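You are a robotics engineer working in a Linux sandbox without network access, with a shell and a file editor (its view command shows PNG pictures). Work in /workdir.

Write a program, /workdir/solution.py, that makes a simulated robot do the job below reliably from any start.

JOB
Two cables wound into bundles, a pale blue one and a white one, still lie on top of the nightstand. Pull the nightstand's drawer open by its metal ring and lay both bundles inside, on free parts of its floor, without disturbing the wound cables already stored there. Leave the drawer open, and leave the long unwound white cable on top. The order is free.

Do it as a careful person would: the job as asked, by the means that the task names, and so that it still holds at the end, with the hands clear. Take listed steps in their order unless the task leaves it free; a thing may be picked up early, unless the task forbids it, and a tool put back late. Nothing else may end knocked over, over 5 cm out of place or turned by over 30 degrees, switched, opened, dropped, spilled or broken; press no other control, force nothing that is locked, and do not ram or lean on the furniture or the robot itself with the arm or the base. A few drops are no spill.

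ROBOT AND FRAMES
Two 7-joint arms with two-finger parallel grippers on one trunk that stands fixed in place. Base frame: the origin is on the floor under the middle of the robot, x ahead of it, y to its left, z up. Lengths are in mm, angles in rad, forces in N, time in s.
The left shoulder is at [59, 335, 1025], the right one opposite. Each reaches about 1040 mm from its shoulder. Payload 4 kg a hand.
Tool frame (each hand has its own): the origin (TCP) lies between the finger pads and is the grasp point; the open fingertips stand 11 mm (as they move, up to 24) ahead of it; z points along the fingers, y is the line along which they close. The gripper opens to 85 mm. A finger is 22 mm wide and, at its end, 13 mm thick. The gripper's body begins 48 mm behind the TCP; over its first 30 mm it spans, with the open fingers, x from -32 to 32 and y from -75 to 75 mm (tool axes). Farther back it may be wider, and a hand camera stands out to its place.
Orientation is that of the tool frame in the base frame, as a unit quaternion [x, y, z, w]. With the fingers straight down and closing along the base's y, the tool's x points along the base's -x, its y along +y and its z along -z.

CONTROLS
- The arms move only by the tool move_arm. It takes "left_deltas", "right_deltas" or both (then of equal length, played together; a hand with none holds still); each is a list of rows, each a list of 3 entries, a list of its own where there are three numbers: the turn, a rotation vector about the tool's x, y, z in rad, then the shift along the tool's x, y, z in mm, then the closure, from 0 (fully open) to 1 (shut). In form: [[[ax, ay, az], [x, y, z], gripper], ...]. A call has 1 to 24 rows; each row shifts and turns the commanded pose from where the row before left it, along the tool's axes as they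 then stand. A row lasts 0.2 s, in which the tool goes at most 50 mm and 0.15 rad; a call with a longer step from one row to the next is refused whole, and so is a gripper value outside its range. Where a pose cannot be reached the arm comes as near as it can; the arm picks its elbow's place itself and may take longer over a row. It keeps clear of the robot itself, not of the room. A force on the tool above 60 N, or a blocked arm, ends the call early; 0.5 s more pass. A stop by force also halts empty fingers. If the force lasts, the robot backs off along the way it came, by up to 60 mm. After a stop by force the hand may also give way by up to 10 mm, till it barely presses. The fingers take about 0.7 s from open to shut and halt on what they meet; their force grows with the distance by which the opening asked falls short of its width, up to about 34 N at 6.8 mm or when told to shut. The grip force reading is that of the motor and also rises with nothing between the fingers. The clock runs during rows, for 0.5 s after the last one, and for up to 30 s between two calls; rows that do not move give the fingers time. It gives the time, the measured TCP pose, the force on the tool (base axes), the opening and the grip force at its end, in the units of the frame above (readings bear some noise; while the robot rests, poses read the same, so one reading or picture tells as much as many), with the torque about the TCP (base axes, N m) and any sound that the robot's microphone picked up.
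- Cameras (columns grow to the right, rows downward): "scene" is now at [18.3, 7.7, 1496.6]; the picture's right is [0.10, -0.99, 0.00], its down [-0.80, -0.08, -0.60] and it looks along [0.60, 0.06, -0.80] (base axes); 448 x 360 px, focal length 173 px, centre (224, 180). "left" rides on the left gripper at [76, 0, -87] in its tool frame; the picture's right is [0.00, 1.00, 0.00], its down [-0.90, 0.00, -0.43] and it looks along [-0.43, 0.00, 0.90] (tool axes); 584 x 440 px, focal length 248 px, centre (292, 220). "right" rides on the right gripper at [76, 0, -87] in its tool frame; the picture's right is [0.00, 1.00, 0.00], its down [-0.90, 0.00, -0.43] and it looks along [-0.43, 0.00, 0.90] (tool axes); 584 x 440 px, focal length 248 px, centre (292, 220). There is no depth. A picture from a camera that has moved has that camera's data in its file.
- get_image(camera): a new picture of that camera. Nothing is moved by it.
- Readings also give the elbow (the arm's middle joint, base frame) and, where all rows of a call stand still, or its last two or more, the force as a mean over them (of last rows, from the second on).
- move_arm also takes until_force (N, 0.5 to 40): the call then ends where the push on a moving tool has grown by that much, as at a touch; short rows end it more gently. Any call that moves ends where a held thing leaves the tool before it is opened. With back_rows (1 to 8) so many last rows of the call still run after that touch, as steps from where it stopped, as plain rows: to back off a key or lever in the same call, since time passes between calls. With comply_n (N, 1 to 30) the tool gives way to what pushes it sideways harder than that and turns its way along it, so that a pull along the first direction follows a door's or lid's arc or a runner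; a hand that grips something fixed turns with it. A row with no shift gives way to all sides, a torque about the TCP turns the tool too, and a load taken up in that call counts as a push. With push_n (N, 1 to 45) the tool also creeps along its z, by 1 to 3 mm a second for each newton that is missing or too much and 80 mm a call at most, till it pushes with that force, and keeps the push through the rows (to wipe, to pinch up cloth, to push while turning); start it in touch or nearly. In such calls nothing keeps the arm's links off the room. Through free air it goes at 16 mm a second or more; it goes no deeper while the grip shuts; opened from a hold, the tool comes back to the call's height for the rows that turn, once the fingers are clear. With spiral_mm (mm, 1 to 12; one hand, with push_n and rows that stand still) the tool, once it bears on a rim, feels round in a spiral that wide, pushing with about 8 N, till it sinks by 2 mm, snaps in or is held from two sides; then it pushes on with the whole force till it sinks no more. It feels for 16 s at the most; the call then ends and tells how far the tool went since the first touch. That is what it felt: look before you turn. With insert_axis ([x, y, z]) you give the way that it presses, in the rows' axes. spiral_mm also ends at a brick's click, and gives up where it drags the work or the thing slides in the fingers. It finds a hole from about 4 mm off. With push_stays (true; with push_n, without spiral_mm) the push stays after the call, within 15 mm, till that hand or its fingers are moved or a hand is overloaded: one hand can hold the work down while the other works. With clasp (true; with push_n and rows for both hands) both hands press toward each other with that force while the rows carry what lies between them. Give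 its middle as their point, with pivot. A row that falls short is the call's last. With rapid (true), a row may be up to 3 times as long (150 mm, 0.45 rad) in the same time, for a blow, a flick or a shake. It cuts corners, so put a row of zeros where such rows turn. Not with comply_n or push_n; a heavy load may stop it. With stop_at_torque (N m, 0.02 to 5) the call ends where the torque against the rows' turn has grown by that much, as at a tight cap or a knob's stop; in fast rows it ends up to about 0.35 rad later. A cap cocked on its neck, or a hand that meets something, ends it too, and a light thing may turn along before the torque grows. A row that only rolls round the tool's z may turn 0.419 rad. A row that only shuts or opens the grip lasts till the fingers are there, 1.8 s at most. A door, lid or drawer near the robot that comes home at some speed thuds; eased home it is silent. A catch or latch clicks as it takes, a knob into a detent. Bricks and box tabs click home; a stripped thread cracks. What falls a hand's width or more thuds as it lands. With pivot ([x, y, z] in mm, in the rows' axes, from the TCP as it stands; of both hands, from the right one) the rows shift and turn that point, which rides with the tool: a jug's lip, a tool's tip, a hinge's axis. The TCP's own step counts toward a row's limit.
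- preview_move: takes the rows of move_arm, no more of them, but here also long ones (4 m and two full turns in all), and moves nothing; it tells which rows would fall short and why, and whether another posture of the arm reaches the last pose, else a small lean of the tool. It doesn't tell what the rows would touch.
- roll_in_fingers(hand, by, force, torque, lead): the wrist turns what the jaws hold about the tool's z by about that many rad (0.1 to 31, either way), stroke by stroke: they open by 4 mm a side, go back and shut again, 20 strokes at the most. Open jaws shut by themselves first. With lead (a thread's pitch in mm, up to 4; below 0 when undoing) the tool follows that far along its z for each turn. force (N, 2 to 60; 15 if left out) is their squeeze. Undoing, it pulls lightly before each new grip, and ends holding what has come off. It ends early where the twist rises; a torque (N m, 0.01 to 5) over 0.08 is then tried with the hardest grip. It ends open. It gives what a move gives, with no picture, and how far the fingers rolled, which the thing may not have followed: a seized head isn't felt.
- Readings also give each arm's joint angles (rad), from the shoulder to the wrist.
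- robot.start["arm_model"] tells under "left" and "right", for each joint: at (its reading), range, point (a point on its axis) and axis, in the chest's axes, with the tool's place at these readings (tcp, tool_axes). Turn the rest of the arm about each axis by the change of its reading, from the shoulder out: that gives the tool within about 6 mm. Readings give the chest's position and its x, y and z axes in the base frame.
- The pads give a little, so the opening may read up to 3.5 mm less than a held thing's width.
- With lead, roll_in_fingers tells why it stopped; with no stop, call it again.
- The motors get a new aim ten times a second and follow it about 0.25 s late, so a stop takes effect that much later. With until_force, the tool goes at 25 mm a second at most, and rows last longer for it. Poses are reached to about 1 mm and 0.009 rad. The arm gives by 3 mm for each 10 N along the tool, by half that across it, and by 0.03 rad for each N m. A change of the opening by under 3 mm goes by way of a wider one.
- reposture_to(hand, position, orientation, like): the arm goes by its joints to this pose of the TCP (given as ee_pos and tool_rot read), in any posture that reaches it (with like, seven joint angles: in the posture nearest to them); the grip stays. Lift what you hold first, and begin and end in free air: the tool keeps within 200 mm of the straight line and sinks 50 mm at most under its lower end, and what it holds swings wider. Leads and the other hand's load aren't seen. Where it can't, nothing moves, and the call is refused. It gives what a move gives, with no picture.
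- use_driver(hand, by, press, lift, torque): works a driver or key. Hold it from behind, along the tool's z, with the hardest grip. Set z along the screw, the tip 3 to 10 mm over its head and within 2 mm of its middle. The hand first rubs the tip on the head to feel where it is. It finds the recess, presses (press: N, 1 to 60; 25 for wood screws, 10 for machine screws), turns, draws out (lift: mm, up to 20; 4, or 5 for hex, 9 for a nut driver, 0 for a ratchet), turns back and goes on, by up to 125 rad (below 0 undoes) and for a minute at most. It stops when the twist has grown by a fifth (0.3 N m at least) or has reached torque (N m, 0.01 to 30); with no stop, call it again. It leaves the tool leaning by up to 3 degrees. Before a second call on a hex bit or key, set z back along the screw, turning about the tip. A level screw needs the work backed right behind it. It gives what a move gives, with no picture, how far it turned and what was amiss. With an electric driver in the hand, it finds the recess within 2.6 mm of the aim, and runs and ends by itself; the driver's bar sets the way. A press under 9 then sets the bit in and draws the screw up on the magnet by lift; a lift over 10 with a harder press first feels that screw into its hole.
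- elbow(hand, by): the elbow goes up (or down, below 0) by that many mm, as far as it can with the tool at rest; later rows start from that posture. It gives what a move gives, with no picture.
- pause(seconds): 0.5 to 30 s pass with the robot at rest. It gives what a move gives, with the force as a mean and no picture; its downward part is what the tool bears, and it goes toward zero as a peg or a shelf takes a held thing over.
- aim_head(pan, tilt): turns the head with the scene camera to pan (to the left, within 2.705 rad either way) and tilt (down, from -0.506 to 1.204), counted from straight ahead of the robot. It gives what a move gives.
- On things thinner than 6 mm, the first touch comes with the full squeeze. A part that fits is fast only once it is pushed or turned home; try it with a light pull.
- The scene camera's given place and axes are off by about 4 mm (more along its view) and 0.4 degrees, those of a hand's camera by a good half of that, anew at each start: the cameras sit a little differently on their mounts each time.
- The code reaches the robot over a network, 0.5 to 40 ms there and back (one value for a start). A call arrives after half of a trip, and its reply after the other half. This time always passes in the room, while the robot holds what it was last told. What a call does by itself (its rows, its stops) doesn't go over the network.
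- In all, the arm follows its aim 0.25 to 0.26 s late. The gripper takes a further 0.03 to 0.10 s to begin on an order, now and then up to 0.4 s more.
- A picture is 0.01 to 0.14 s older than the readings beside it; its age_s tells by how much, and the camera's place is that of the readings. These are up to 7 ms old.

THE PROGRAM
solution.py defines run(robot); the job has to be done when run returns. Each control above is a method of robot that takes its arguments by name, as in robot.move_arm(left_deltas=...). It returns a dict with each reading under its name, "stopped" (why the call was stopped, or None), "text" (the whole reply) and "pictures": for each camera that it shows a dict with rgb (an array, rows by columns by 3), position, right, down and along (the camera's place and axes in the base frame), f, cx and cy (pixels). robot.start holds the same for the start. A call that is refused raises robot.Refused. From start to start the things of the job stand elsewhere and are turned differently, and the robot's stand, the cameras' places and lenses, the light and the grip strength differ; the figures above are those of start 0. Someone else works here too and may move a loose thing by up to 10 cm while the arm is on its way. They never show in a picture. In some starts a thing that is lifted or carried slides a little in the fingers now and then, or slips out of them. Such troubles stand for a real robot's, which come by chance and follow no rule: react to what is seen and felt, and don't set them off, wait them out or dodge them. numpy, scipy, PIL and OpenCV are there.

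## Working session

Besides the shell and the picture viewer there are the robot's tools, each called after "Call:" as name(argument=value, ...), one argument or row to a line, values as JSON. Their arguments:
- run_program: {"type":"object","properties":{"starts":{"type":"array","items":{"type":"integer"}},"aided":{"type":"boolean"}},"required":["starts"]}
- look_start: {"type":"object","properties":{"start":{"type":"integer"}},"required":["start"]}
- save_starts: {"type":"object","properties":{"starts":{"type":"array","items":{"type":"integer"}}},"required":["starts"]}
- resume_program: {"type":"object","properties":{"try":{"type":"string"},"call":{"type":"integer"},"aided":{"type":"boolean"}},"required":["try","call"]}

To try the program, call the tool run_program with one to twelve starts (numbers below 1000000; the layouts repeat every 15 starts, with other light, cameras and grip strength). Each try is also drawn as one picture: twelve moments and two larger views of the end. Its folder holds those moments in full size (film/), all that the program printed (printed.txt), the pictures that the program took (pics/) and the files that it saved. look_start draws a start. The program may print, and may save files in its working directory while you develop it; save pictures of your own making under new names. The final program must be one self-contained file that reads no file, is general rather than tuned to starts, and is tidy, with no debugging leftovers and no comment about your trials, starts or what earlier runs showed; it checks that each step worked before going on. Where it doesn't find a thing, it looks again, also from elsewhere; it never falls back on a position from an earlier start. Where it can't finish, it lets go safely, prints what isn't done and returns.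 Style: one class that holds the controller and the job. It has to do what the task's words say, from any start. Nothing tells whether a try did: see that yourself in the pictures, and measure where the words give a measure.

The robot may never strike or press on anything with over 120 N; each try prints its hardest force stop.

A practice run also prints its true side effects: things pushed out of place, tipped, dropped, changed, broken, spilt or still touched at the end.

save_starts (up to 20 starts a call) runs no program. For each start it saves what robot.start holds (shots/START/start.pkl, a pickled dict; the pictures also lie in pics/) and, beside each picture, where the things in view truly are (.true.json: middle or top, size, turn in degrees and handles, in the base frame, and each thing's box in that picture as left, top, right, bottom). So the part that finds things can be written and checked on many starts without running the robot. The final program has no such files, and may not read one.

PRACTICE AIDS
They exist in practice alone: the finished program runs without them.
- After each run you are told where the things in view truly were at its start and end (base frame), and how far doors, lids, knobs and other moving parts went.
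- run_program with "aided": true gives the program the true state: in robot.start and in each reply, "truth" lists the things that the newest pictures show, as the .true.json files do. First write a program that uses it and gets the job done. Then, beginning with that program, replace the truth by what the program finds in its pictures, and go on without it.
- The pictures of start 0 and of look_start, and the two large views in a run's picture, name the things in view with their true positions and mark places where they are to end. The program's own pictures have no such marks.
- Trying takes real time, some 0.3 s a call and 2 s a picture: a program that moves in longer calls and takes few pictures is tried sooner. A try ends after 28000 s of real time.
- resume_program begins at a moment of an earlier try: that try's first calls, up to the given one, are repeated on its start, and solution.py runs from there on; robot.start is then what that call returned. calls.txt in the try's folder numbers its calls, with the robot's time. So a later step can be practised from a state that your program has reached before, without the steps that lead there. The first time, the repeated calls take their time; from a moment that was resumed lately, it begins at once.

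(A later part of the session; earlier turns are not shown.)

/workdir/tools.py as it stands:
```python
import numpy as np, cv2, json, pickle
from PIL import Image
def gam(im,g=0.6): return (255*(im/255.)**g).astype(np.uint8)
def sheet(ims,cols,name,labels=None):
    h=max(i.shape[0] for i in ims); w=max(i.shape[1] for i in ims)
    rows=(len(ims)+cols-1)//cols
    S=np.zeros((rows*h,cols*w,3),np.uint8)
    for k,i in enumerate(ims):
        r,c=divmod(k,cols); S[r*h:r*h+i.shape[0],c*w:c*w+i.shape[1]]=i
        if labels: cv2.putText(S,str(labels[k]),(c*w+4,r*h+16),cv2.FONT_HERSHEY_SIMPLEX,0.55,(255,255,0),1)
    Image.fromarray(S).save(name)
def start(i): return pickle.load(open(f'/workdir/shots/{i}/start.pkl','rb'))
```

View /workdir/v/scenes.png

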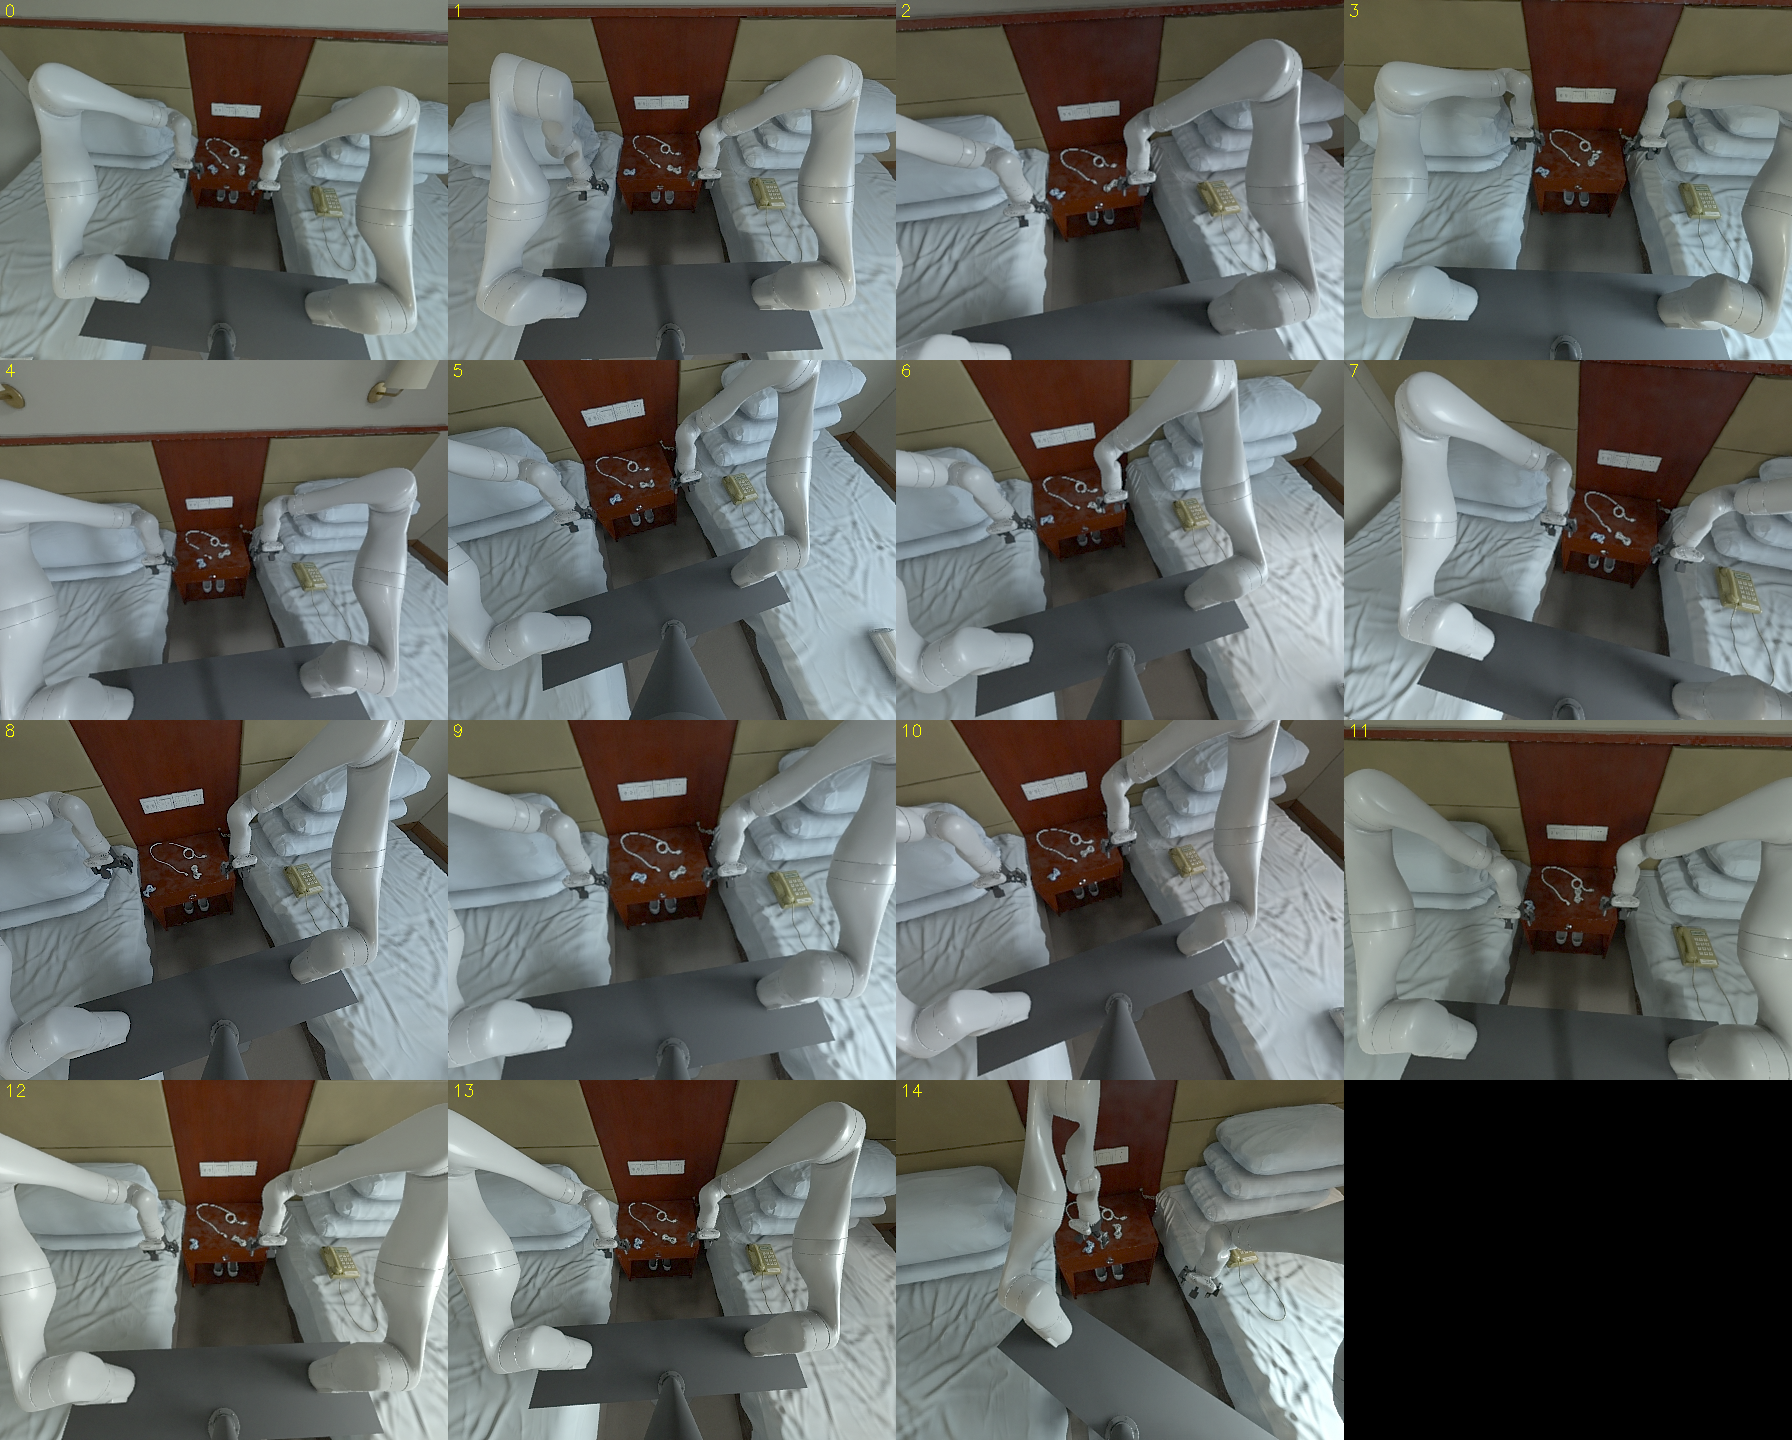

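View /workdir/v/hands.png

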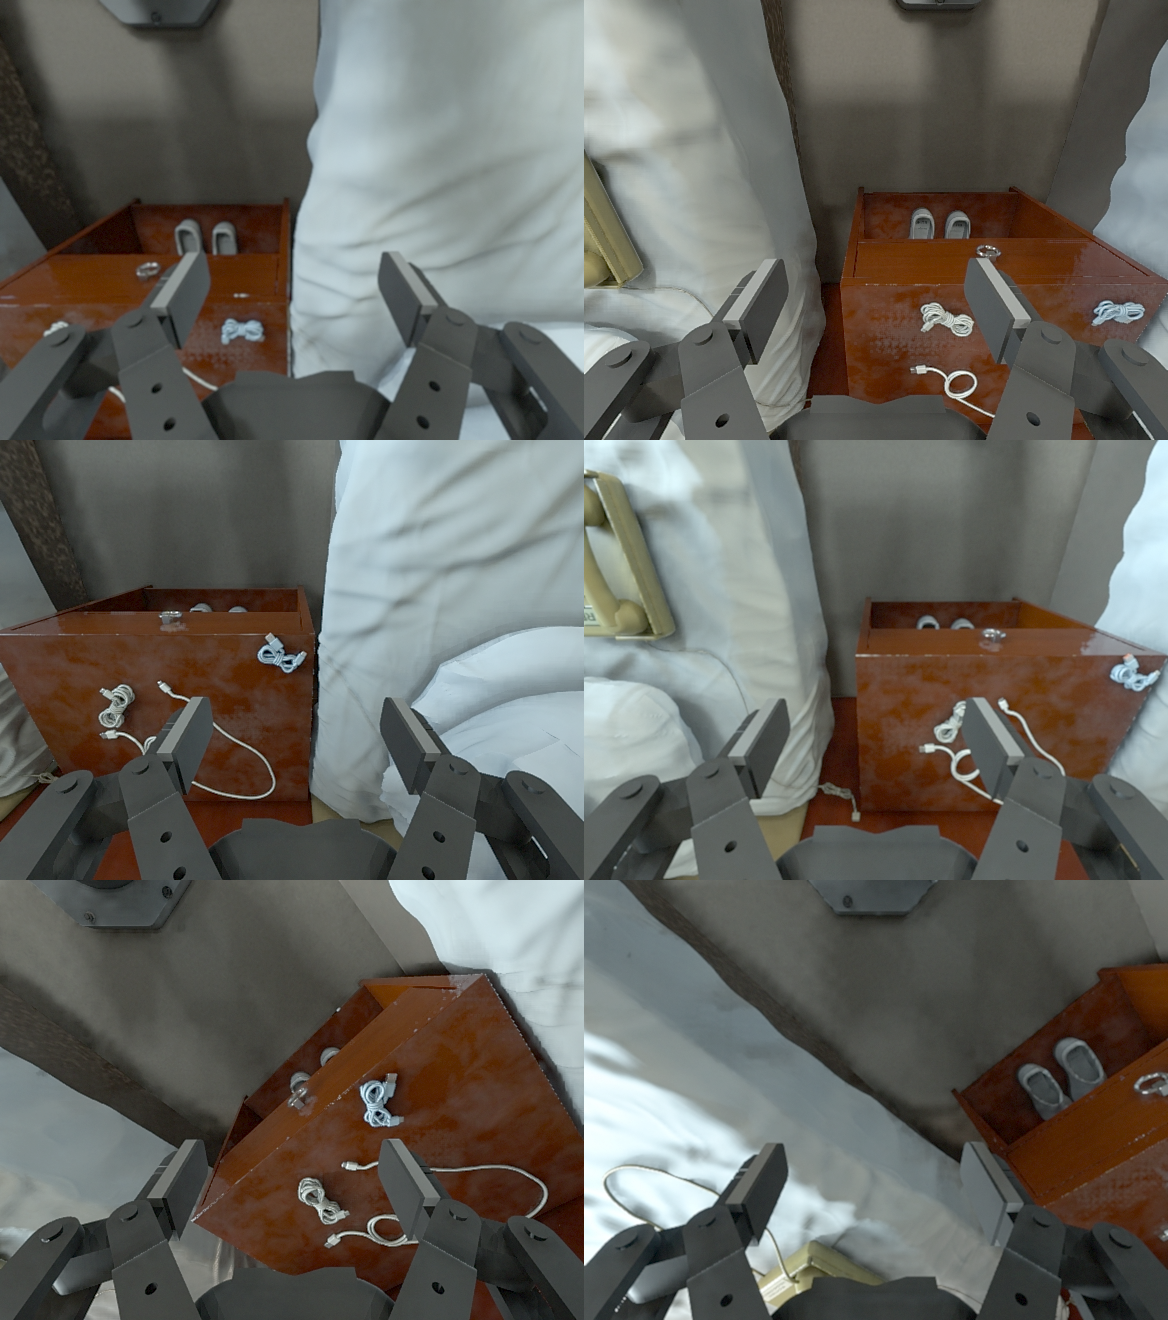

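```bash
cd /workdir; cat > base.py <<'E'
import numpy as np, cv2, pickle
from scipy.spatial.transform import Rotation as Rot
def unit(v):
    v=np.asarray(v,float); return v/np.linalg.norm(v)
def frame(z,y):
    z=unit(z); y=np.asarray(y,float); y=unit(y-z*(y@z)); return np.column_stack([np.cross(y,z),y,z])
class B:
    def __init__(s,robot):
        s.r=robot; s.last=robot.start; s.g={'left':0.,'right':0.}; s.n=0
    def pose(s,h): return np.array(s.last[h+'_ee_pos'],float),Rot.from_quat(s.last[h+'_tool_rot']).as_matrix()
    def rows(s,h,p,R,g,step=45,turn=0.14):
        p0,R0=s.pose(h); rv=Rot.from_matrix(R0.T@R).as_rotvec(); d=np.asarray(p)-p0
        n=int(max(1,np.ceil(np.linalg.norm(d)/step),np.ceil(np.linalg.norm(rv)/turn)))
        return [[list(rv/n),list((R0@Rot.from_rotvec(rv*k/n).as_matrix()).T@d/n),g] for k in range(n)]
    def go(s,h,p,R=None,g=None,step=45,**kw):
        if R is None: R=s.pose(h)[1]
        if g is not None: s.g[h]=g
        rows=s.rows(h,p,R,s.g[h],step)
        for i in range(0,len(rows),24):
            s.last=s.r.move_arm(**{h+'_deltas':rows[i:i+24]},**kw)
            if s.last['stopped']: break
        q,Q=s.pose(h)
        print('go',h,np.round(p,1),'->',q,'rot err %.3f'%np.linalg.norm(Rot.from_matrix(Q.T@R).as_rotvec()),'F',s.last[h+'_wrist_force'],'open',s.last[h+'_opening'],'q',s.last[h+'_joint angles'],s.last['stopped'],list(s.last.get('pictures',{})))
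        return s.last
    def grip(s,h,g):
        s.g[h]=g; s.last=s.r.move_arm(**{h+'_deltas':[[[0,0,0],[0,0,0],g]]})
        print('grip',g,s.last[h+'_opening'],s.last[h+'_grip_force'],s.last[h+'_wrist_force'],s.last['stopped'])
    def pic(s,c):
        r=s.r.get_image(camera=c); s.n+=1
        pickle.dump(r,open(f'p{s.n:02d}_{c}.pkl','wb')); return r
E
cat > main.py <<'E'
def run(robot):
    import os; print(os.getcwd(), os.listdir('.'))
    b=B(robot); T={t['name']:t for t in robot.start['truth']}
    d=T['nightstand drawer']; out=np.array(d['axis']); H=np.array(d['handles'][0]); fw=-out; lf=np.cross([0,0,1],fw); up=np.array([0,0,1.])
    h='left'
    r=b.go(h,H+fw*60+up*330+lf*30,frame(-up,lf)); print(r['text']); print(r.keys())
    r=b.pic(h); print(r['text']); print(r.keys())
    b.go(h,H+fw*200+up*280+lf*30,frame(-up,lf)); b.pic(h)
    b.go(h,H-fw*150+up*250,frame(-up+fw*.5,lf)); b.pic(h)
    b.go(h,H-fw*120+up*80,frame(-up+fw,lf)); b.pic(h)
    b.go(h,H-fw*60+up*30,frame(-up+fw,lf)); b.pic(h)
    b.go(h,H-fw*60+up*30+lf*60,frame(-up+fw,lf)); b.pic(h)
    b.go(h,H-fw*60+up*10,frame(-up*.5+fw,lf)); b.pic(h)
    b.grip(h,0.5); b.pic(h)
    b.grip(h,1); b.pic(h)
    b.pic('right'); b.pic('scene')
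E
cat base.py main.py > solution.py
```

```text
(no output)
```

Call:
run_program(
  starts=[2],
  aided=true,
)

```text
start 2: the program ran to its end; ended at 17 s after 20 calls; force stops 0; side effects: none; picture: runs/003_start2/film.png
truly, at the start (base frame, mm): nightstand drawer middle [900.0, 0.0, 419.0], slid to 0.0 (shut 0.0, open 300.0); wound cable middle [775.0, 217.0, 529.0], turned 53.0 degrees; wound cable middle [766.0, -91.0, 534.0], turned -67.0 degrees; small plug middle [818.0, 3.0, 523.0], turned 123.0 degrees; nightstand drawer ring middle [708.0, 0.0, 435.0], turned to 0.0 degrees (shut 0.0, open 100.0)
truly, at the end (base frame, mm): nightstand drawer middle [900.0, 0.0, 419.0], slid to 0.0 (shut 0.0, open 300.0); wound cable middle [775.0, 217.0, 529.0], turned 53.0 degrees; wound cable middle [766.0, -91.0, 534.0], turned -67.0 degrees; nightstand drawer ring middle [708.0, 0.0, 435.0], turned to 0.0 degrees (shut 0.0, open 100.0); small plug middle [818.0, 3.0, 523.0], turned 123.0 degrees; wide plug middle [933.0, -132.0, 524.0], turned -171.0 degrees; charging cable middle [1000.0, 29.0, 523.0]
truly, parts that move: nightstand drawer slides from 0 (shut) to 300 (open) mm: 0 at the start, 0 to 0 on the way, 0 at the end; nightstand drawer ring turns from 0 (shut) to 100 (open) degrees: 0 at the start, 0 to 0 on the way, 0 at the end; hall light switch turns from -4 (shut) to 4 (open) degrees: 4.5 at the start, 4.5 to 4.5 on the way, 4.5 at the end; please clean switch turns from -4 (shut) to 4 (open) degrees: -4.5 at the start, -4.5 to -4.5 on the way, -4.5 at the end; room light switch turns from -4 (shut) to 4 (open) degrees: 4.5 at the start, 4.5 to 4.5 on the way, 4.5 at the end; do not disturb switch turns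 from -4 (shut) to 4 (open) degrees: -4.5 at the start, -4.5 to -4.5 on the way, -4.5 at the end
 2.745] None []
t: 3.5
left_ee_pos: [739.5, 51.0, 780.1]
left_tool_rot: [0.001, 1.0, -0.003, 0.004]
left_wrist_force: [0.4, -0.3, 0.4]
left_moment: [0.01, 0.0, -0.02]
left_opening: 85.4
left_grip_force: 0.1
left_joint angles: [0.38, 1.473, -0.421, 0.042, 0.417, 1.621, 2.745]
left_elbow: [450.6, 181.5, 1069.4]
left hand out of reach, approached as far as the arm can: row 8 (row 8: joint 4 at its end (1 is at the shoulder); short by 35.0 mm and 0.0 rad)
right_ee_pos: [519.6, -159.4, 801.8]
right_tool_rot: [0.0, 1.0, 0.0, 0.0]
right_wrist_force: [-0.6, 0.1, -0.7]
right_moment: [0.01, 0.01, 0.0]
right_opening: 85.3
right_grip_force: 0.1
right_joint angles: [0.035, 0.791, -0.517, 1.663, 0.501, 0.822, 2.368]
right_elbow: [354.9, -328.2, 1321.9]
left joints allow a turn about the tool's z of: [0.175, -5.76]
chest position: [-0.0, 0.0, 1024.8]
chest axes: [[1.0, 0.0, 0.0], [0.0, 1.0, 0.0], [0.0, 0.0, 1.0]]
head pan, tilt: [-0.182, 0.894]
dict_keys(['stopped', 'text', 't', 'left_ee_pos', 'left_tool_rot', 'left_wrist_force', 'left_moment', 'left_opening', 'left_grip_force', 'left_joint angles', 'left_elbow', 'left hand out of reach, approached as far as the arm can', 'right_ee_pos', 'right_tool_rot', 'right_wrist_force', 'right_moment', 'right_opening', 'right_grip_force', 'right_joint angles', 'right_elbow', "left joints allow a turn about the tool's z of", 'chest position', 'chest axes', 'head pan, tilt', 'truth', 'pictures'])
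taken
dict_keys(['stopped', 'text', 'taken', 'truth', 'pictures'])
go left [909.  30. 731.] -> [740.7  50.9 779.5] rot err 0.010 F [-0.4, -0.3, 0.7] open 85.4 q [0.382, 1.48, -0.421, 0.028, 0.417, 1.625, 2.749] None []
go left [559.   0. 701.] -> [559.6  -3.2 700.7] rot err 0.007 F [-0.1, -0.1, 0.5] open 85.4 q [0.932, 0.998, 0.295, 1.7, 0.572, 0.162, 1.775] None []
go left [589.   0. 531.] -> [588.6  -0.7 530.6] rot err 0.009 F [0.8, 0.2, -1.2] open 85.4 q [1.361, 1.702, 0.833, 1.574, 0.182, -0.251, 1.443] None []
go left [649.   0. 481.] -> [649.7   0.7 480.6] rot err 0.004 F [-0.2, -0.5, 0.2] open 85.4 q [1.213, 1.817, 0.852, 1.302, 0.192, -0.159, 1.436] None []
go left [649.  60. 481.] -> [650.2  61.  482.4] rot err 0.007 F [0.3, 0.2, 0.1] open 85.4 q [1.19, 1.843, 0.881, 1.447, 0.145, -0.342, 1.477] None []
go left [649.   0. 461.] -> [648.1   1.6 458.8] rot err 0.011 F [-0.2, -0.5, 0.0] open 85.4 q [1.147, 1.922, 0.539, 1.145, -1.271, -0.611, 3.011] None []
grip 0.5 42.4 0.0 [0.1, -0.6, 0.6] None
grip 1 0.0 20.1 [-0.4, -0.9, 0.1] None
```

```bash
cd /workdir; ls runs/003_start2 runs/003_start2/*/; cat runs/003_start2/calls.txt | cut -c1-200; head -5 runs/003_start2/printed.txt
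```

```text
runs/003_start2:
calls.txt
film
film.png
p01_left.pkl
p02_left.pkl
p03_left.pkl
p04_left.pkl
p05_left.pkl
p06_left.pkl
p07_left.pkl
p08_left.pkl
p09_left.pkl
p10_right.pkl
p11_scene.pkl
pics
printed.txt
solution.py

runs/003_start2/film/:
00_0s.png
01_0s.png
02_7s.png
03_7s.png
04_7s.png
05_15s.png
06_15s.png
07_17s.png
08_17s.png
09_17s.png
10_17s.png
11_17s.png

runs/003_start2/pics/:
000_left.json
000_left.png
000_right.json
000_right.png
000_scene.json
000_scene.png
002_left.json
002_left.png
004_left.json
004_left.png
007_left.json
007_left.png
009_left.json
009_left.png
011_left.json
011_left.png
013_left.json
013_left.png
016_left.json
016_left.png
018_left.json
018_left.png
020_left.json
020_left.png
021_right.json
021_right.png
022_scene.json
022_scene.png
1 3.5 s move_arm
2 3.5 s get_image
3 4.4 s move_arm
4 4.4 s get_image
5 7.4 s move_arm
6 7.5 s get_image
7 8.9 s move_arm
8 8.9 s get_image
9 9.9 s move_arm
10 9.9 s get_image
11 10.8 s move_arm
12 10.8 s get_image
13 14.9 s move_arm
14 14.9 s get_image
15 16.0 s move_arm
16 16.0 s get_image
17 17.1 s move_arm
18 17.1 s get_image
19 17.1 s get_image
20 17.2 s get_image
/workdir/runs/003_start2 ['.link', 'solution.py', 'printed.txt', 'pics']
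go left [769.  30. 781.] -> [739.5  51.  780.1] rot err 0.010 F [0.4, -0.3, 0.4] open 85.4 q [0.38, 1.473, -0.421, 0.042, 0.417, 1.621, 2.745] None []
t: 3.5
left_ee_pos: [739.5, 51.0, 780.1]
left_tool_rot: [0.001, 1.0, -0.003, 0.004]
```

View /workdir/runs/003_start2/film.png

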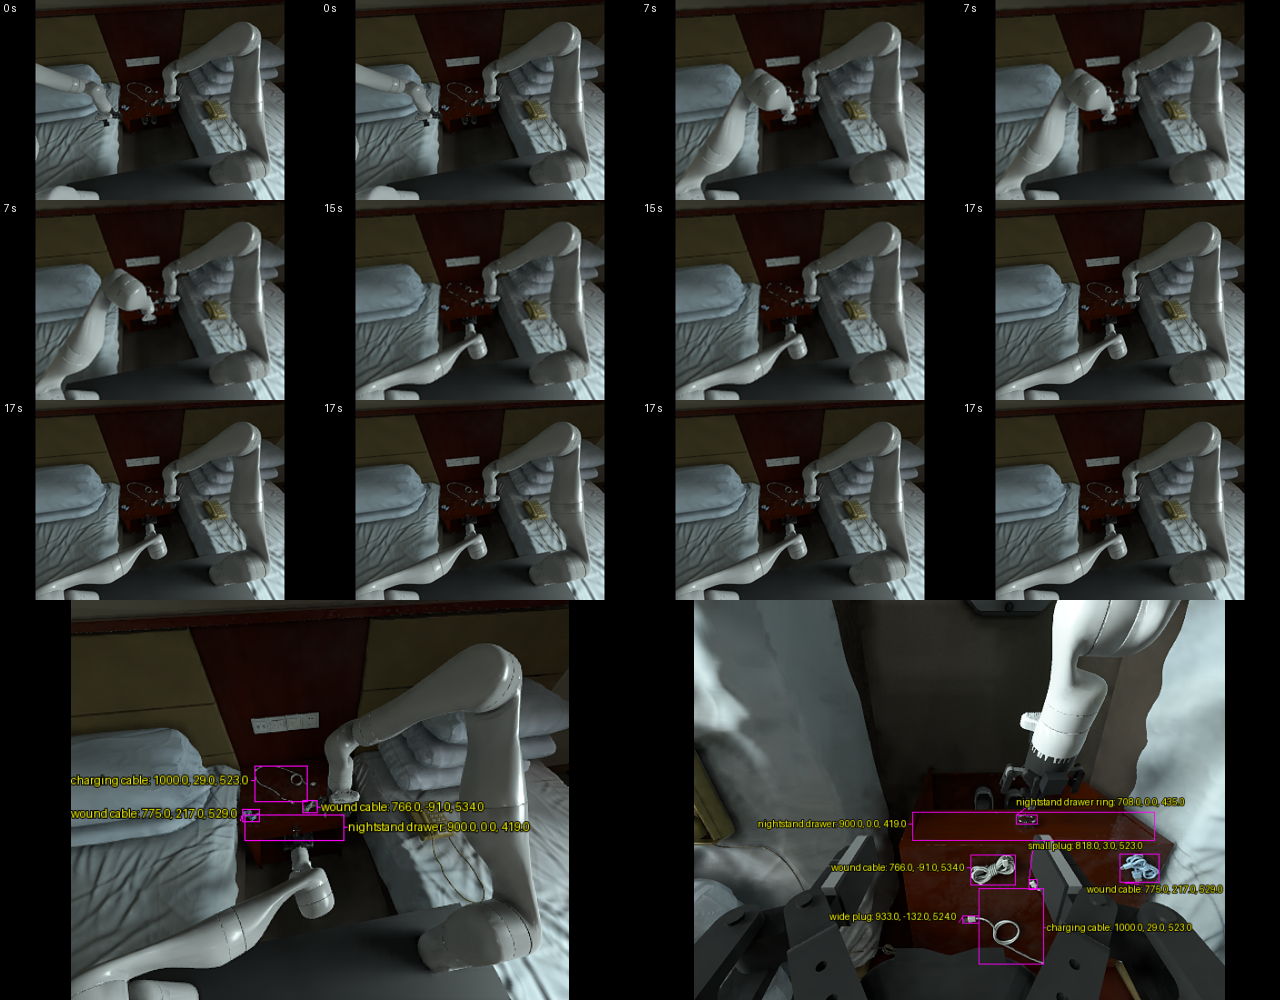

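```bash
cd /workdir; python3 -c "
from tools import *
import glob
fs=sorted(glob.glob('runs/003_start2/pics/*left.png'))[2:]
sheet([gam(np.array(Image.open(f).convert('RGB')),0.7) for f in fs],3,'v/a.png',[f[-12:] for f in fs])
"
```

```text
(no output)
```

View /workdir/v/a.png

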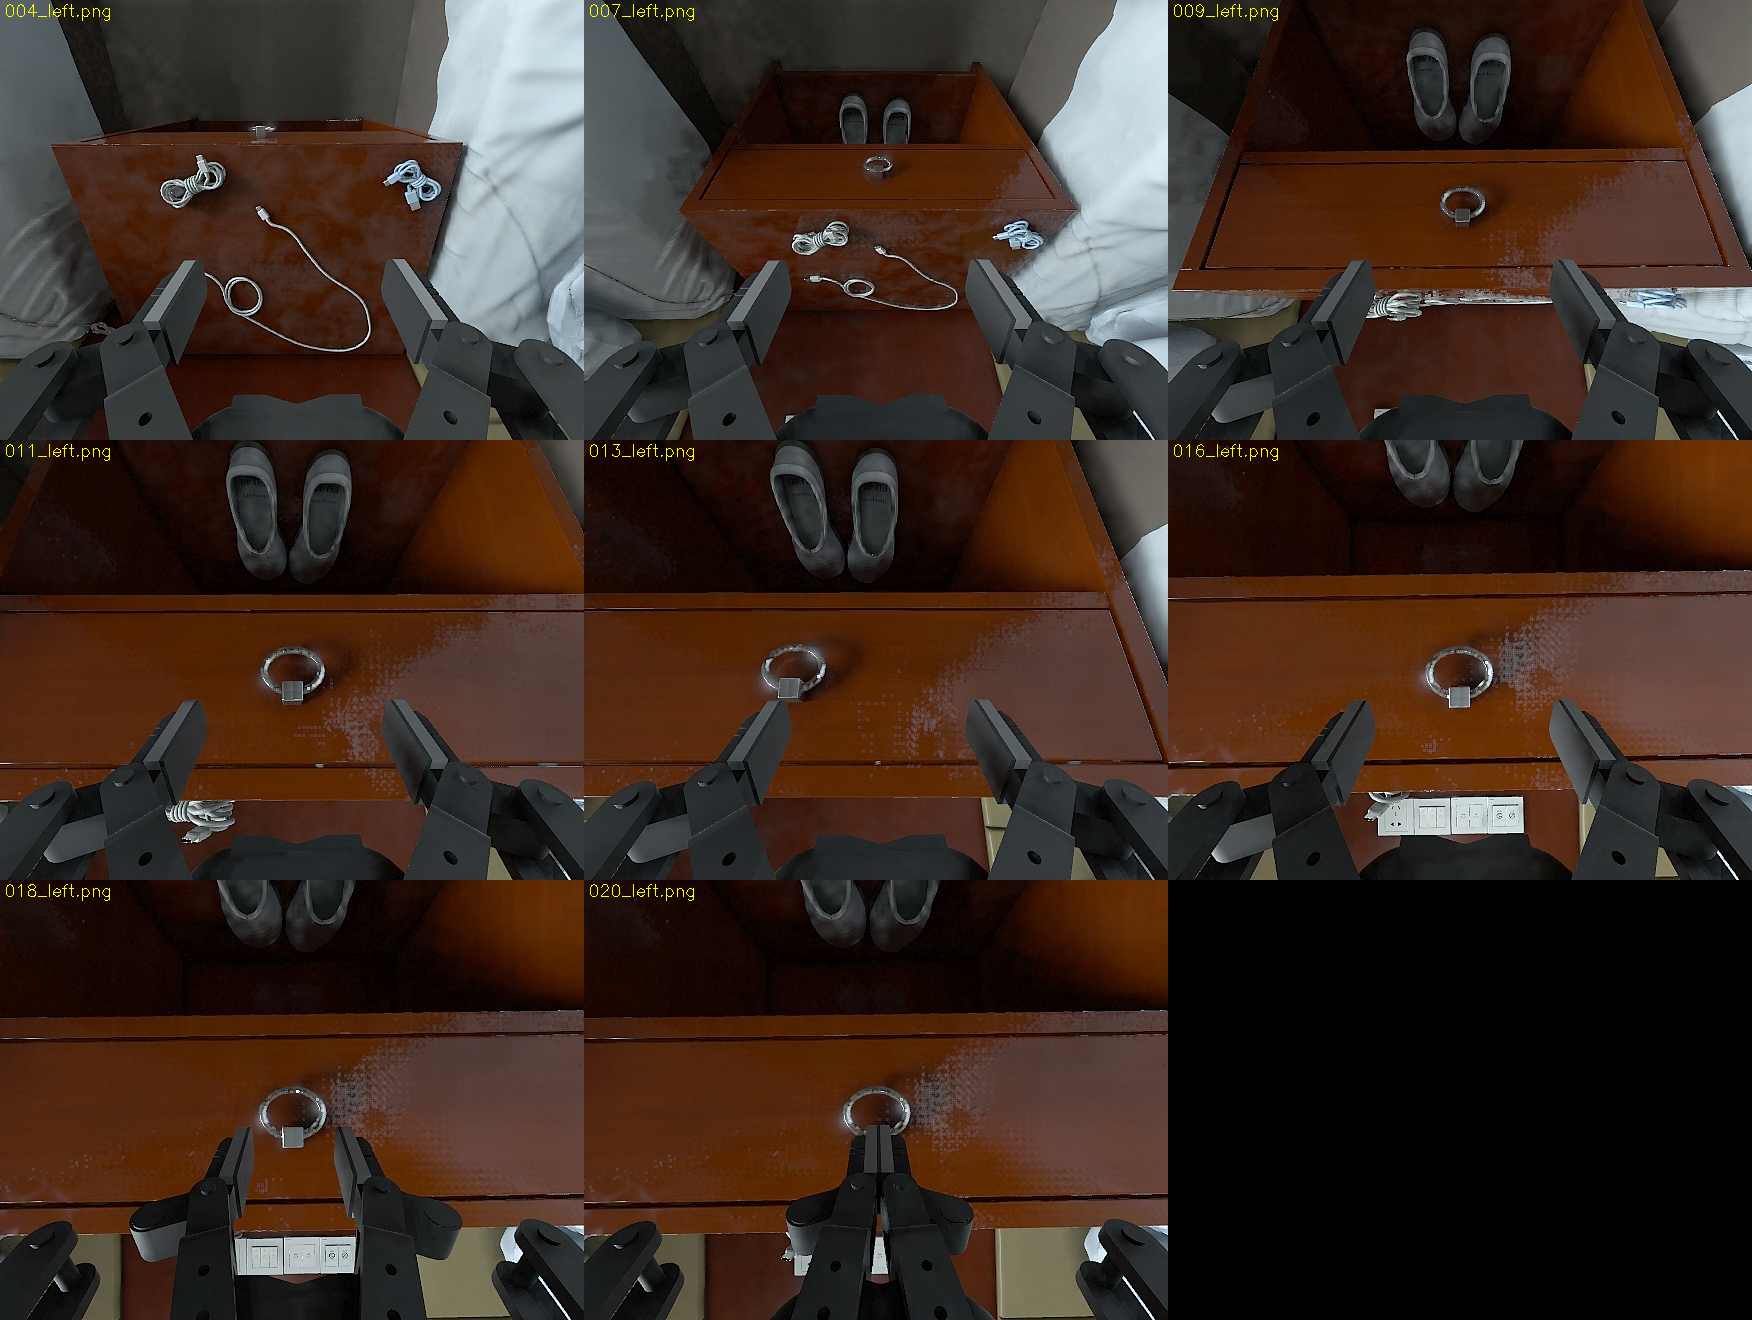

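```bash
cd /workdir; cat >> tools.py <<'E'
def load(f):
    c=json.load(open(f.replace('.png','.json'))); c={k:np.array(v) if isinstance(v,list) else v for k,v in c.items()}
    c['rgb']=np.array(Image.open(f).convert('RGB')); return c
def ray(c,u,v): return c['along']+c['right']*(u-c['cx'])/c['f']+c['down']*(v-c['cy'])/c['f']
def hit(c,u,v,axis,val):
    d=ray(c,u,v); return c['position']+d*(val-c['position'][axis])/d[axis]
def proj(c,p):
    d=np.asarray(p,float)-c['position']; z=d@c['along']; return np.stack([c['cx']+c['f']*(d@c['right'])/z,c['cy']+c['f']*(d@c['down'])/z],-1)
def ortho(c,o,ex,ey,w,h,res=1.):
    a,b=np.meshgrid(np.arange(int(w/res))*res,np.arange(int(h/res))*res)
    P=np.asarray(o,float)+a[...,None]*np.asarray(ex,float)+b[...,None]*np.asarray(ey,float)
    uv=proj(c,P).astype(np.float32)-0.5
    return cv2.remap(c['rgb'],uv[...,0],uv[...,1],cv2.INTER_CUBIC)
def tri(obs):
    A=np.zeros((3,3));b=np.zeros(3)
    for c,u,v in obs:
        d=ray(c,u,v); d/=np.linalg.norm(d); M=np.eye(3)-np.outer(d,d); A+=M;b+=M@c['position']
    return np.linalg.solve(A,b)
def grid(im,step,col=(0,255,0)):
    im=im.copy(); im[::step,::2]=col; im[::2,::step]=col; return im
E
python3 -c "
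from tools import *
R='runs/003_start2/pics/'
c4,c7,c9,c11,c13,c16=[load(R+f'{n:03d}_left.png') for n in (4,7,9,11,13,16)]
print(hit(c4,52,145,2,520),hit(c4,462,143,2,520),hit(c4,410,354,2,520))
print(hit(c7,680-584,211,2,520),hit(c7,1076-584,210,2,520))
print(tri([(c4,52,145),(c7,96,211)]),tri([(c4,462,143),(c7,492,210)]))
ims=[grid(gam(ortho(c,(720,300,550),(0,-1,0),(0,0,-1),600,250,1)),50) for c in (c7,c9,c13)]
ims+=[grid(gam(ortho(c,(708,60,475),(0,-1,0),(0,0,-1),120,75,.2)),50) for c in (c11,c13,c16)]
sheet(ims,3,'v/a.png')
"
```

```text
[ 720.07267097 -276.18262625  520.        ] [717.18532325 277.69898539 520.        ] [1144.83644747  296.84080973  520.        ]
[ 722.1184797  -277.61075116  520.        ] [718.00682596 279.19442749 520.        ]
[ 719.75092509 -274.91314925  521.80761953] [716.88928646 277.50828598 520.9255713 ]
```

View /workdir/v/a.png

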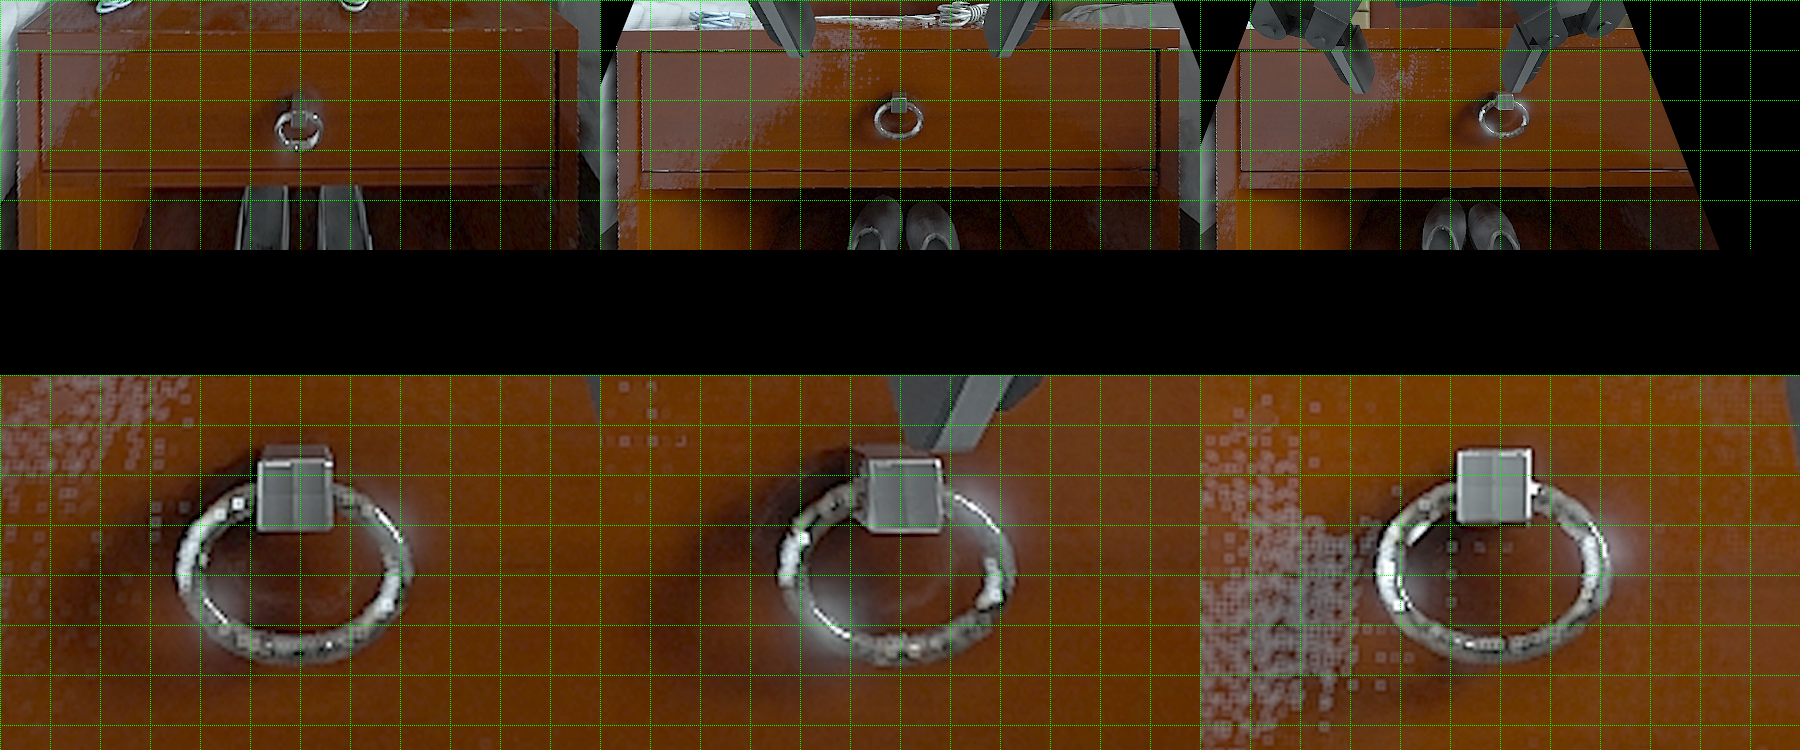

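```bash
cd /workdir; cat > main.py <<'E'
def run(robot):
    b=B(robot); T={t['name']:t for t in robot.start['truth']}
    d=T['nightstand drawer']; out=unit(d['axis']); H=np.array(d['handles'][0]); fw=-out; lf=np.cross([0,0,1],fw); up=np.array([0,0,1.])
    h='left' if H[1]>-10 else 'right'
    th=np.radians(38); z=-up*np.cos(th)+fw*np.sin(th); R=frame(z,lf)
    ring=H-fw*1-up*16
    tcp=ring-z*12+R[:,0]*3
    b.go(h,H-fw*150+up*200,R,g=0.25)
    b.go(h,tcp-fw*40,R); b.pic(h)
    b.go(h,tcp-fw*8,R)
    b.go(h,tcp+fw*15,R,step=3,until_force=3); print(b.last['text']); b.pic(h)
    p=b.pose(h)[0]-fw*4
    b.go(h,p,R)
    b.grip(h,1); b.pic(h)
    for a in (30,60,85):
        a=np.radians(a); q=p-fw*16*np.sin(a)+up*16*(1-np.cos(a)); b.go(h,q,R,step=4)
    b.pic(h)
    for k in (20,100,200,280):
        b.go(h,q-fw*k,R,step=12); r=b.pic(h); print([ (t['name'],t['now']) for t in r['truth'] if 'now' in t])
    b.grip(h,0.25); b.pic(h)
    b.go(h,q-fw*280-z*60,R)
    b.go(h,H-fw*250+up*250,frame(-up,lf),g=0); r=b.pic(h)
    b.go(h,H-fw*130+up*200,frame(-up-fw*.1,lf)); r=b.pic(h)
    for t in r['truth']: print(t)
    b.go(h,H-fw*130+up*150+lf*100,frame(-up-fw*.1,lf)); r=b.pic(h)
    b.pic('scene')
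    b.pic('left' if h=='right' else 'right')
E
cat base.py main.py > solution.py
```

```text
(no output)
```

Call:
run_program(
  starts=[2,9],
  aided=true,
)

```text
start 2: the program ran to its end; ended at 31 s after 32 calls; force stops 0; side effects: none; picture: runs/004_start2/film.png
truly, at the start (base frame, mm): nightstand drawer middle [900.0, 0.0, 419.0], slid to 0.0 (shut 0.0, open 300.0); wound cable middle [775.0, 217.0, 529.0], turned 53.0 degrees; wound cable middle [766.0, -91.0, 534.0], turned -67.0 degrees; small plug middle [818.0, 3.0, 523.0], turned 123.0 degrees; nightstand drawer ring middle [708.0, 0.0, 435.0], turned to 0.0 degrees (shut 0.0, open 100.0)
truly, at the end (base frame, mm): nightstand drawer middle [622.0, 0.0, 419.0], slid to 278.3 (shut 0.0, open 300.0); wound cable middle [775.0, 217.0, 529.0], turned 53.0 degrees; nightstand drawer top [602.0, 0.0, 390.0], turned -90.0 degrees; wound cable middle [766.0, -91.0, 534.0], turned -67.0 degrees; wound cable middle [663.0, -10.0, 400.0], turned -90.0 degrees; nightstand drawer ring middle [429.0, 0.0, 435.0], turned to 1.7 degrees (shut 0.0, open 100.0); small plug middle [818.0, 3.0, 523.0], turned 123.0 degrees; wound cable middle [492.0, -116.0, 401.0], turned -90.0 degrees; wound cable middle [643.0, -122.0, 399.0], turned -90.0 degrees; wound cable middle [562.0, -165.0, 401.0], turned -90.0 degrees; wound cable middle [527.0, -180.0, 401.0], turned -90.0 degrees; wound cable middle [660.0, -203.0, 403.0], turned -89.0 degrees; wide plug middle [933.0, -132.0, 524.0], turned -171.0 degrees; charging cable middle [1000.0, 29.0, 523.0]
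truly, parts that move: nightstand drawer slides from 0 (shut) to 300 (open) mm: 0 at the start, 0 to 278.3 on the way, 278.3 at the end; nightstand drawer ring turns from 0 (shut) to 100 (open) degrees: 0 at the start, 0 to 89.7 on the way, 1.7 at the end
   0. 701.] -> [459.    2.1 698.9] rot err 0.007 F [-0.2, -0.6, -0.2] open 85.2 q [0.84, 0.958, 0.255, 1.613, -0.367, 0.62, 2.747] None []
go left [579.   0. 651.] -> [ 5.804e+02 -5.000e-01  6.515e+02] rot err 0.007 F [-0.1, -0.4, 0.2] open 85.2 q [0.637, 1.25, 0.236, 1.021, -0.33, 0.988, 2.791] None []
{'name': 'nightstand drawer', 'centre': [622.0, 0.0, 419.0], 'handles': [[431.0, 0.0, 451.0]], 'moves': 'slides', 'axis': [-1.0, 0.0, 0.0], 'now': 278.3, 'shut_open': [0.0, 300.0]}
{'name': 'wound cable', 'centre': [775.0, 217.0, 529.0], 'size': [74.0, 52.0, 21.0], 'yaw': 53.0, 'tilt': 10, 'foot_top_z': [513.0, 545.0]}
{'name': 'nightstand drawer', 'top': [602.0, 0.0, 390.0], 'size': [471.0, 280.0], 'yaw': -90.0}
{'name': 'wound cable', 'centre': [766.0, -91.0, 534.0], 'size': [96.0, 54.0, 27.0], 'yaw': -67.0, 'tilt': 0, 'foot_top_z': [520.0, 548.0]}
{'name': 'wound cable', 'centre': [663.0, -10.0, 400.0], 'size': [107.0, 35.0, 21.0], 'yaw': -90.0, 'tilt': 0, 'foot_top_z': [390.0, 411.0]}
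{'name': 'nightstand drawer ring', 'centre': [429.0, 0.0, 435.0], 'moves': 'turns', 'axis': [0.0, 1.0, 0.0], 'pivot': [430.0, 0.0, 451.0], 'now': 1.7, 'shut_open': [0.0, 100.0]}
{'name': 'small plug', 'centre': [818.0, 3.0, 523.0], 'size': [11.0, 6.0, 24.0], 'yaw': 123.0, 'tilt': 90, 'foot_top_z': [520.0, 526.0]}
{'name': 'wound cable', 'centre': [643.0, -122.0, 399.0], 'size': [81.0, 46.0, 19.0], 'yaw': -90.0, 'tilt': 0, 'foot_top_z': [390.0, 409.0]}
{'name': 'wound cable', 'centre': [492.0, -116.0, 401.0], 'size': [105.0, 36.0, 22.0], 'yaw': -90.0, 'tilt': 0, 'foot_top_z': [390.0, 412.0]}
{'name': 'wound cable', 'centre': [562.0, -165.0, 401.0], 'size': [108.0, 37.0, 22.0], 'yaw': -90.0, 'tilt': 0, 'foot_top_z': [390.0, 412.0]}
{'name': 'wound cable', 'centre': [527.0, -180.0, 401.0], 'size': [102.0, 35.0, 22.0], 'yaw': -90.0, 'tilt': 0, 'foot_top_z': [390.0, 412.0]}
{'name': 'wound cable', 'centre': [660.0, -203.0, 403.0], 'size': [67.0, 39.0, 26.0], 'yaw': -89.0, 'tilt': 0, 'foot_top_z': [390.0, 416.0]}
{'name': 'wide plug', 'centre': [933.0, -132.0, 524.0], 'size': [16.0, 8.0, 31.0], 'yaw': -171.0, 'tilt': 90, 'foot_top_z': [520.0, 527.0]}
{'name': 'charging cable', 'centre': [1000.0, 29.0, 523.0], 'corners': [[1129.0, 140.0, 522.0], [1081.0, 199.0, 522.0], [831.0, 12.0, 523.0], [930.0, -113.0, 524.0]], 'top_z': 529.0}
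go left [579. 100. 601.] -> [578.9  99.1 602.1] rot err 0.003 F [0.1, 1.3, -0.2] open 85.2 q [0.44, 1.255, 0.091, 1.211, -0.183, 0.778, 2.869] None []

start 9: the program ran to its end; ended at 33 s after 32 calls; force stops 0; side effects: none; picture: runs/004_start9/film.png
truly, at the start (base frame, mm): nightstand drawer middle [850.0, -49.0, 419.0], slid to 0.0 (shut 0.0, open 300.0); wound cable middle [729.0, 65.0, 529.0], turned -112.0 degrees; wound cable middle [724.0, -151.0, 534.0], turned -69.0 degrees; handset middle [514.0, -627.0, 606.0], turned -90.0 degrees; nightstand drawer ring middle [658.0, -49.0, 435.0], turned to 0.0 degrees (shut 0.0, open 100.0)
truly, at the end (base frame, mm): nightstand drawer middle [627.0, -49.0, 419.0], slid to 222.9 (shut 0.0, open 300.0); wound cable middle [729.0, 65.0, 529.0], turned -112.0 degrees; nightstand drawer top [607.0, -49.0, 390.0], turned -90.0 degrees; wound cable middle [724.0, -151.0, 534.0], turned -69.0 degrees; nightstand drawer ring middle [435.0, -49.0, 435.0], turned to 1.5 degrees (shut 0.0, open 100.0); wound cable middle [668.0, -60.0, 400.0], turned -90.0 degrees; wound cable middle [497.0, -166.0, 401.0], turned -90.0 degrees; wound cable middle [648.0, -172.0, 399.0], turned -90.0 degrees; wound cable middle [567.0, -215.0, 401.0], turned -90.0 degrees; wound cable middle [533.0, -230.0, 401.0], turned -90.0 degrees; wound cable middle [665.0, -253.0, 403.0], turned -89.0 degrees; wide plug middle [883.0, -182.0, 524.0], turned -171.0 degrees; charging cable middle [950.0, -20.0, 523.0]
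truly, parts that move: nightstand drawer slides from 0 (shut) to 300 (open) mm: 0 at the start, 0 to 222.9 on the way, 222.9 at the end; nightstand drawer ring turns from 0 (shut) to 100 (open) degrees: 0 at the start, 0 to 89.4 on the way, 1.5 at the end
 -49. 701.] -> [407.8 -48.  701.9] rot err 0.004 F [-0.1, 0.5, 0.0] open 85.1 q [0.71, 0.862, 0.049, 1.859, -0.096, 0.426, 2.553] None []
go right [529. -49. 651.] -> [527.6 -48.5 652. ] rot err 0.007 F [0.9, -0.4, -0.6] open 85.1 q [0.511, 1.119, 0.002, 1.361, -0.08, 0.747, 2.697] None []
{'name': 'nightstand drawer', 'centre': [627.0, -49.0, 419.0], 'handles': [[436.0, -49.0, 451.0]], 'moves': 'slides', 'axis': [-1.0, 0.0, 0.0], 'now': 222.9, 'shut_open': [0.0, 300.0]}
{'name': 'wound cable', 'centre': [729.0, 65.0, 529.0], 'size': [74.0, 52.0, 21.0], 'yaw': -112.0, 'tilt': 10, 'foot_top_z': [513.0, 545.0]}
{'name': 'nightstand drawer', 'top': [607.0, -49.0, 390.0], 'size': [471.0, 280.0], 'yaw': -90.0}
{'name': 'wound cable', 'centre': [724.0, -151.0, 534.0], 'size': [96.0, 54.0, 27.0], 'yaw': -69.0, 'tilt': 0, 'foot_top_z': [520.0, 548.0]}
{'name': 'nightstand drawer ring', 'centre': [435.0, -49.0, 435.0], 'moves': 'turns', 'axis': [0.0, 1.0, 0.0], 'pivot': [435.0, -49.0, 451.0], 'now': 1.5, 'shut_open': [0.0, 100.0]}
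{'name': 'small plug', 'centre': [768.0, -46.0, 523.0], 'size': [11.0, 6.0, 24.0], 'yaw': 123.0, 'tilt': 90, 'foot_top_z': [520.0, 526.0]}
{'name': 'wound cable', 'centre': [497.0, -166.0, 401.0], 'size': [105.0, 36.0, 22.0], 'yaw': -90.0, 'tilt': 0, 'foot_top_z': [390.0, 412.0]}
{'name': 'wound cable', 'centre': [668.0, -60.0, 400.0], 'size': [107.0, 35.0, 21.0], 'yaw': -90.0, 'tilt': 0, 'foot_top_z': [390.0, 411.0]}
{'name': 'wound cable', 'centre': [567.0, -215.0, 401.0], 'size': [108.0, 37.0, 22.0], 'yaw': -90.0, 'tilt': 0, 'foot_top_z': [390.0, 412.0]}
{'name': 'wound cable', 'centre': [648.0, -172.0, 399.0], 'size': [81.0, 46.0, 19.0], 'yaw': -90.0, 'tilt': 0, 'foot_top_z': [390.0, 409.0]}
{'name': 'wound cable', 'centre': [533.0, -230.0, 401.0], 'size': [102.0, 35.0, 22.0], 'yaw': -90.0, 'tilt': 0, 'foot_top_z': [390.0, 412.0]}
{'name': 'wound cable', 'centre': [665.0, -253.0, 403.0], 'size': [67.0, 39.0, 26.0], 'yaw': -89.0, 'tilt': 0, 'foot_top_z': [390.0, 416.0]}
{'name': 'wide plug', 'centre': [883.0, -182.0, 524.0], 'size': [16.0, 8.0, 31.0], 'yaw': -171.0, 'tilt': 90, 'foot_top_z': [520.0, 527.0]}
{'name': 'charging cable', 'centre': [950.0, -20.0, 523.0], 'corners': [[1079.0, 90.0, 522.0], [1031.0, 149.0, 522.0], [781.0, -38.0, 523.0], [880.0, -163.0, 524.0]], 'top_z': 529.0}
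go right [529.  51. 601.] -> [532.6  48.8 600. ] rot err 0.004 F [0.0, 0.4, 1.0] open 85.1 q [0.656, 1.318, 0.03, 1.035, -0.112, 0.873, 2.569] None []
```

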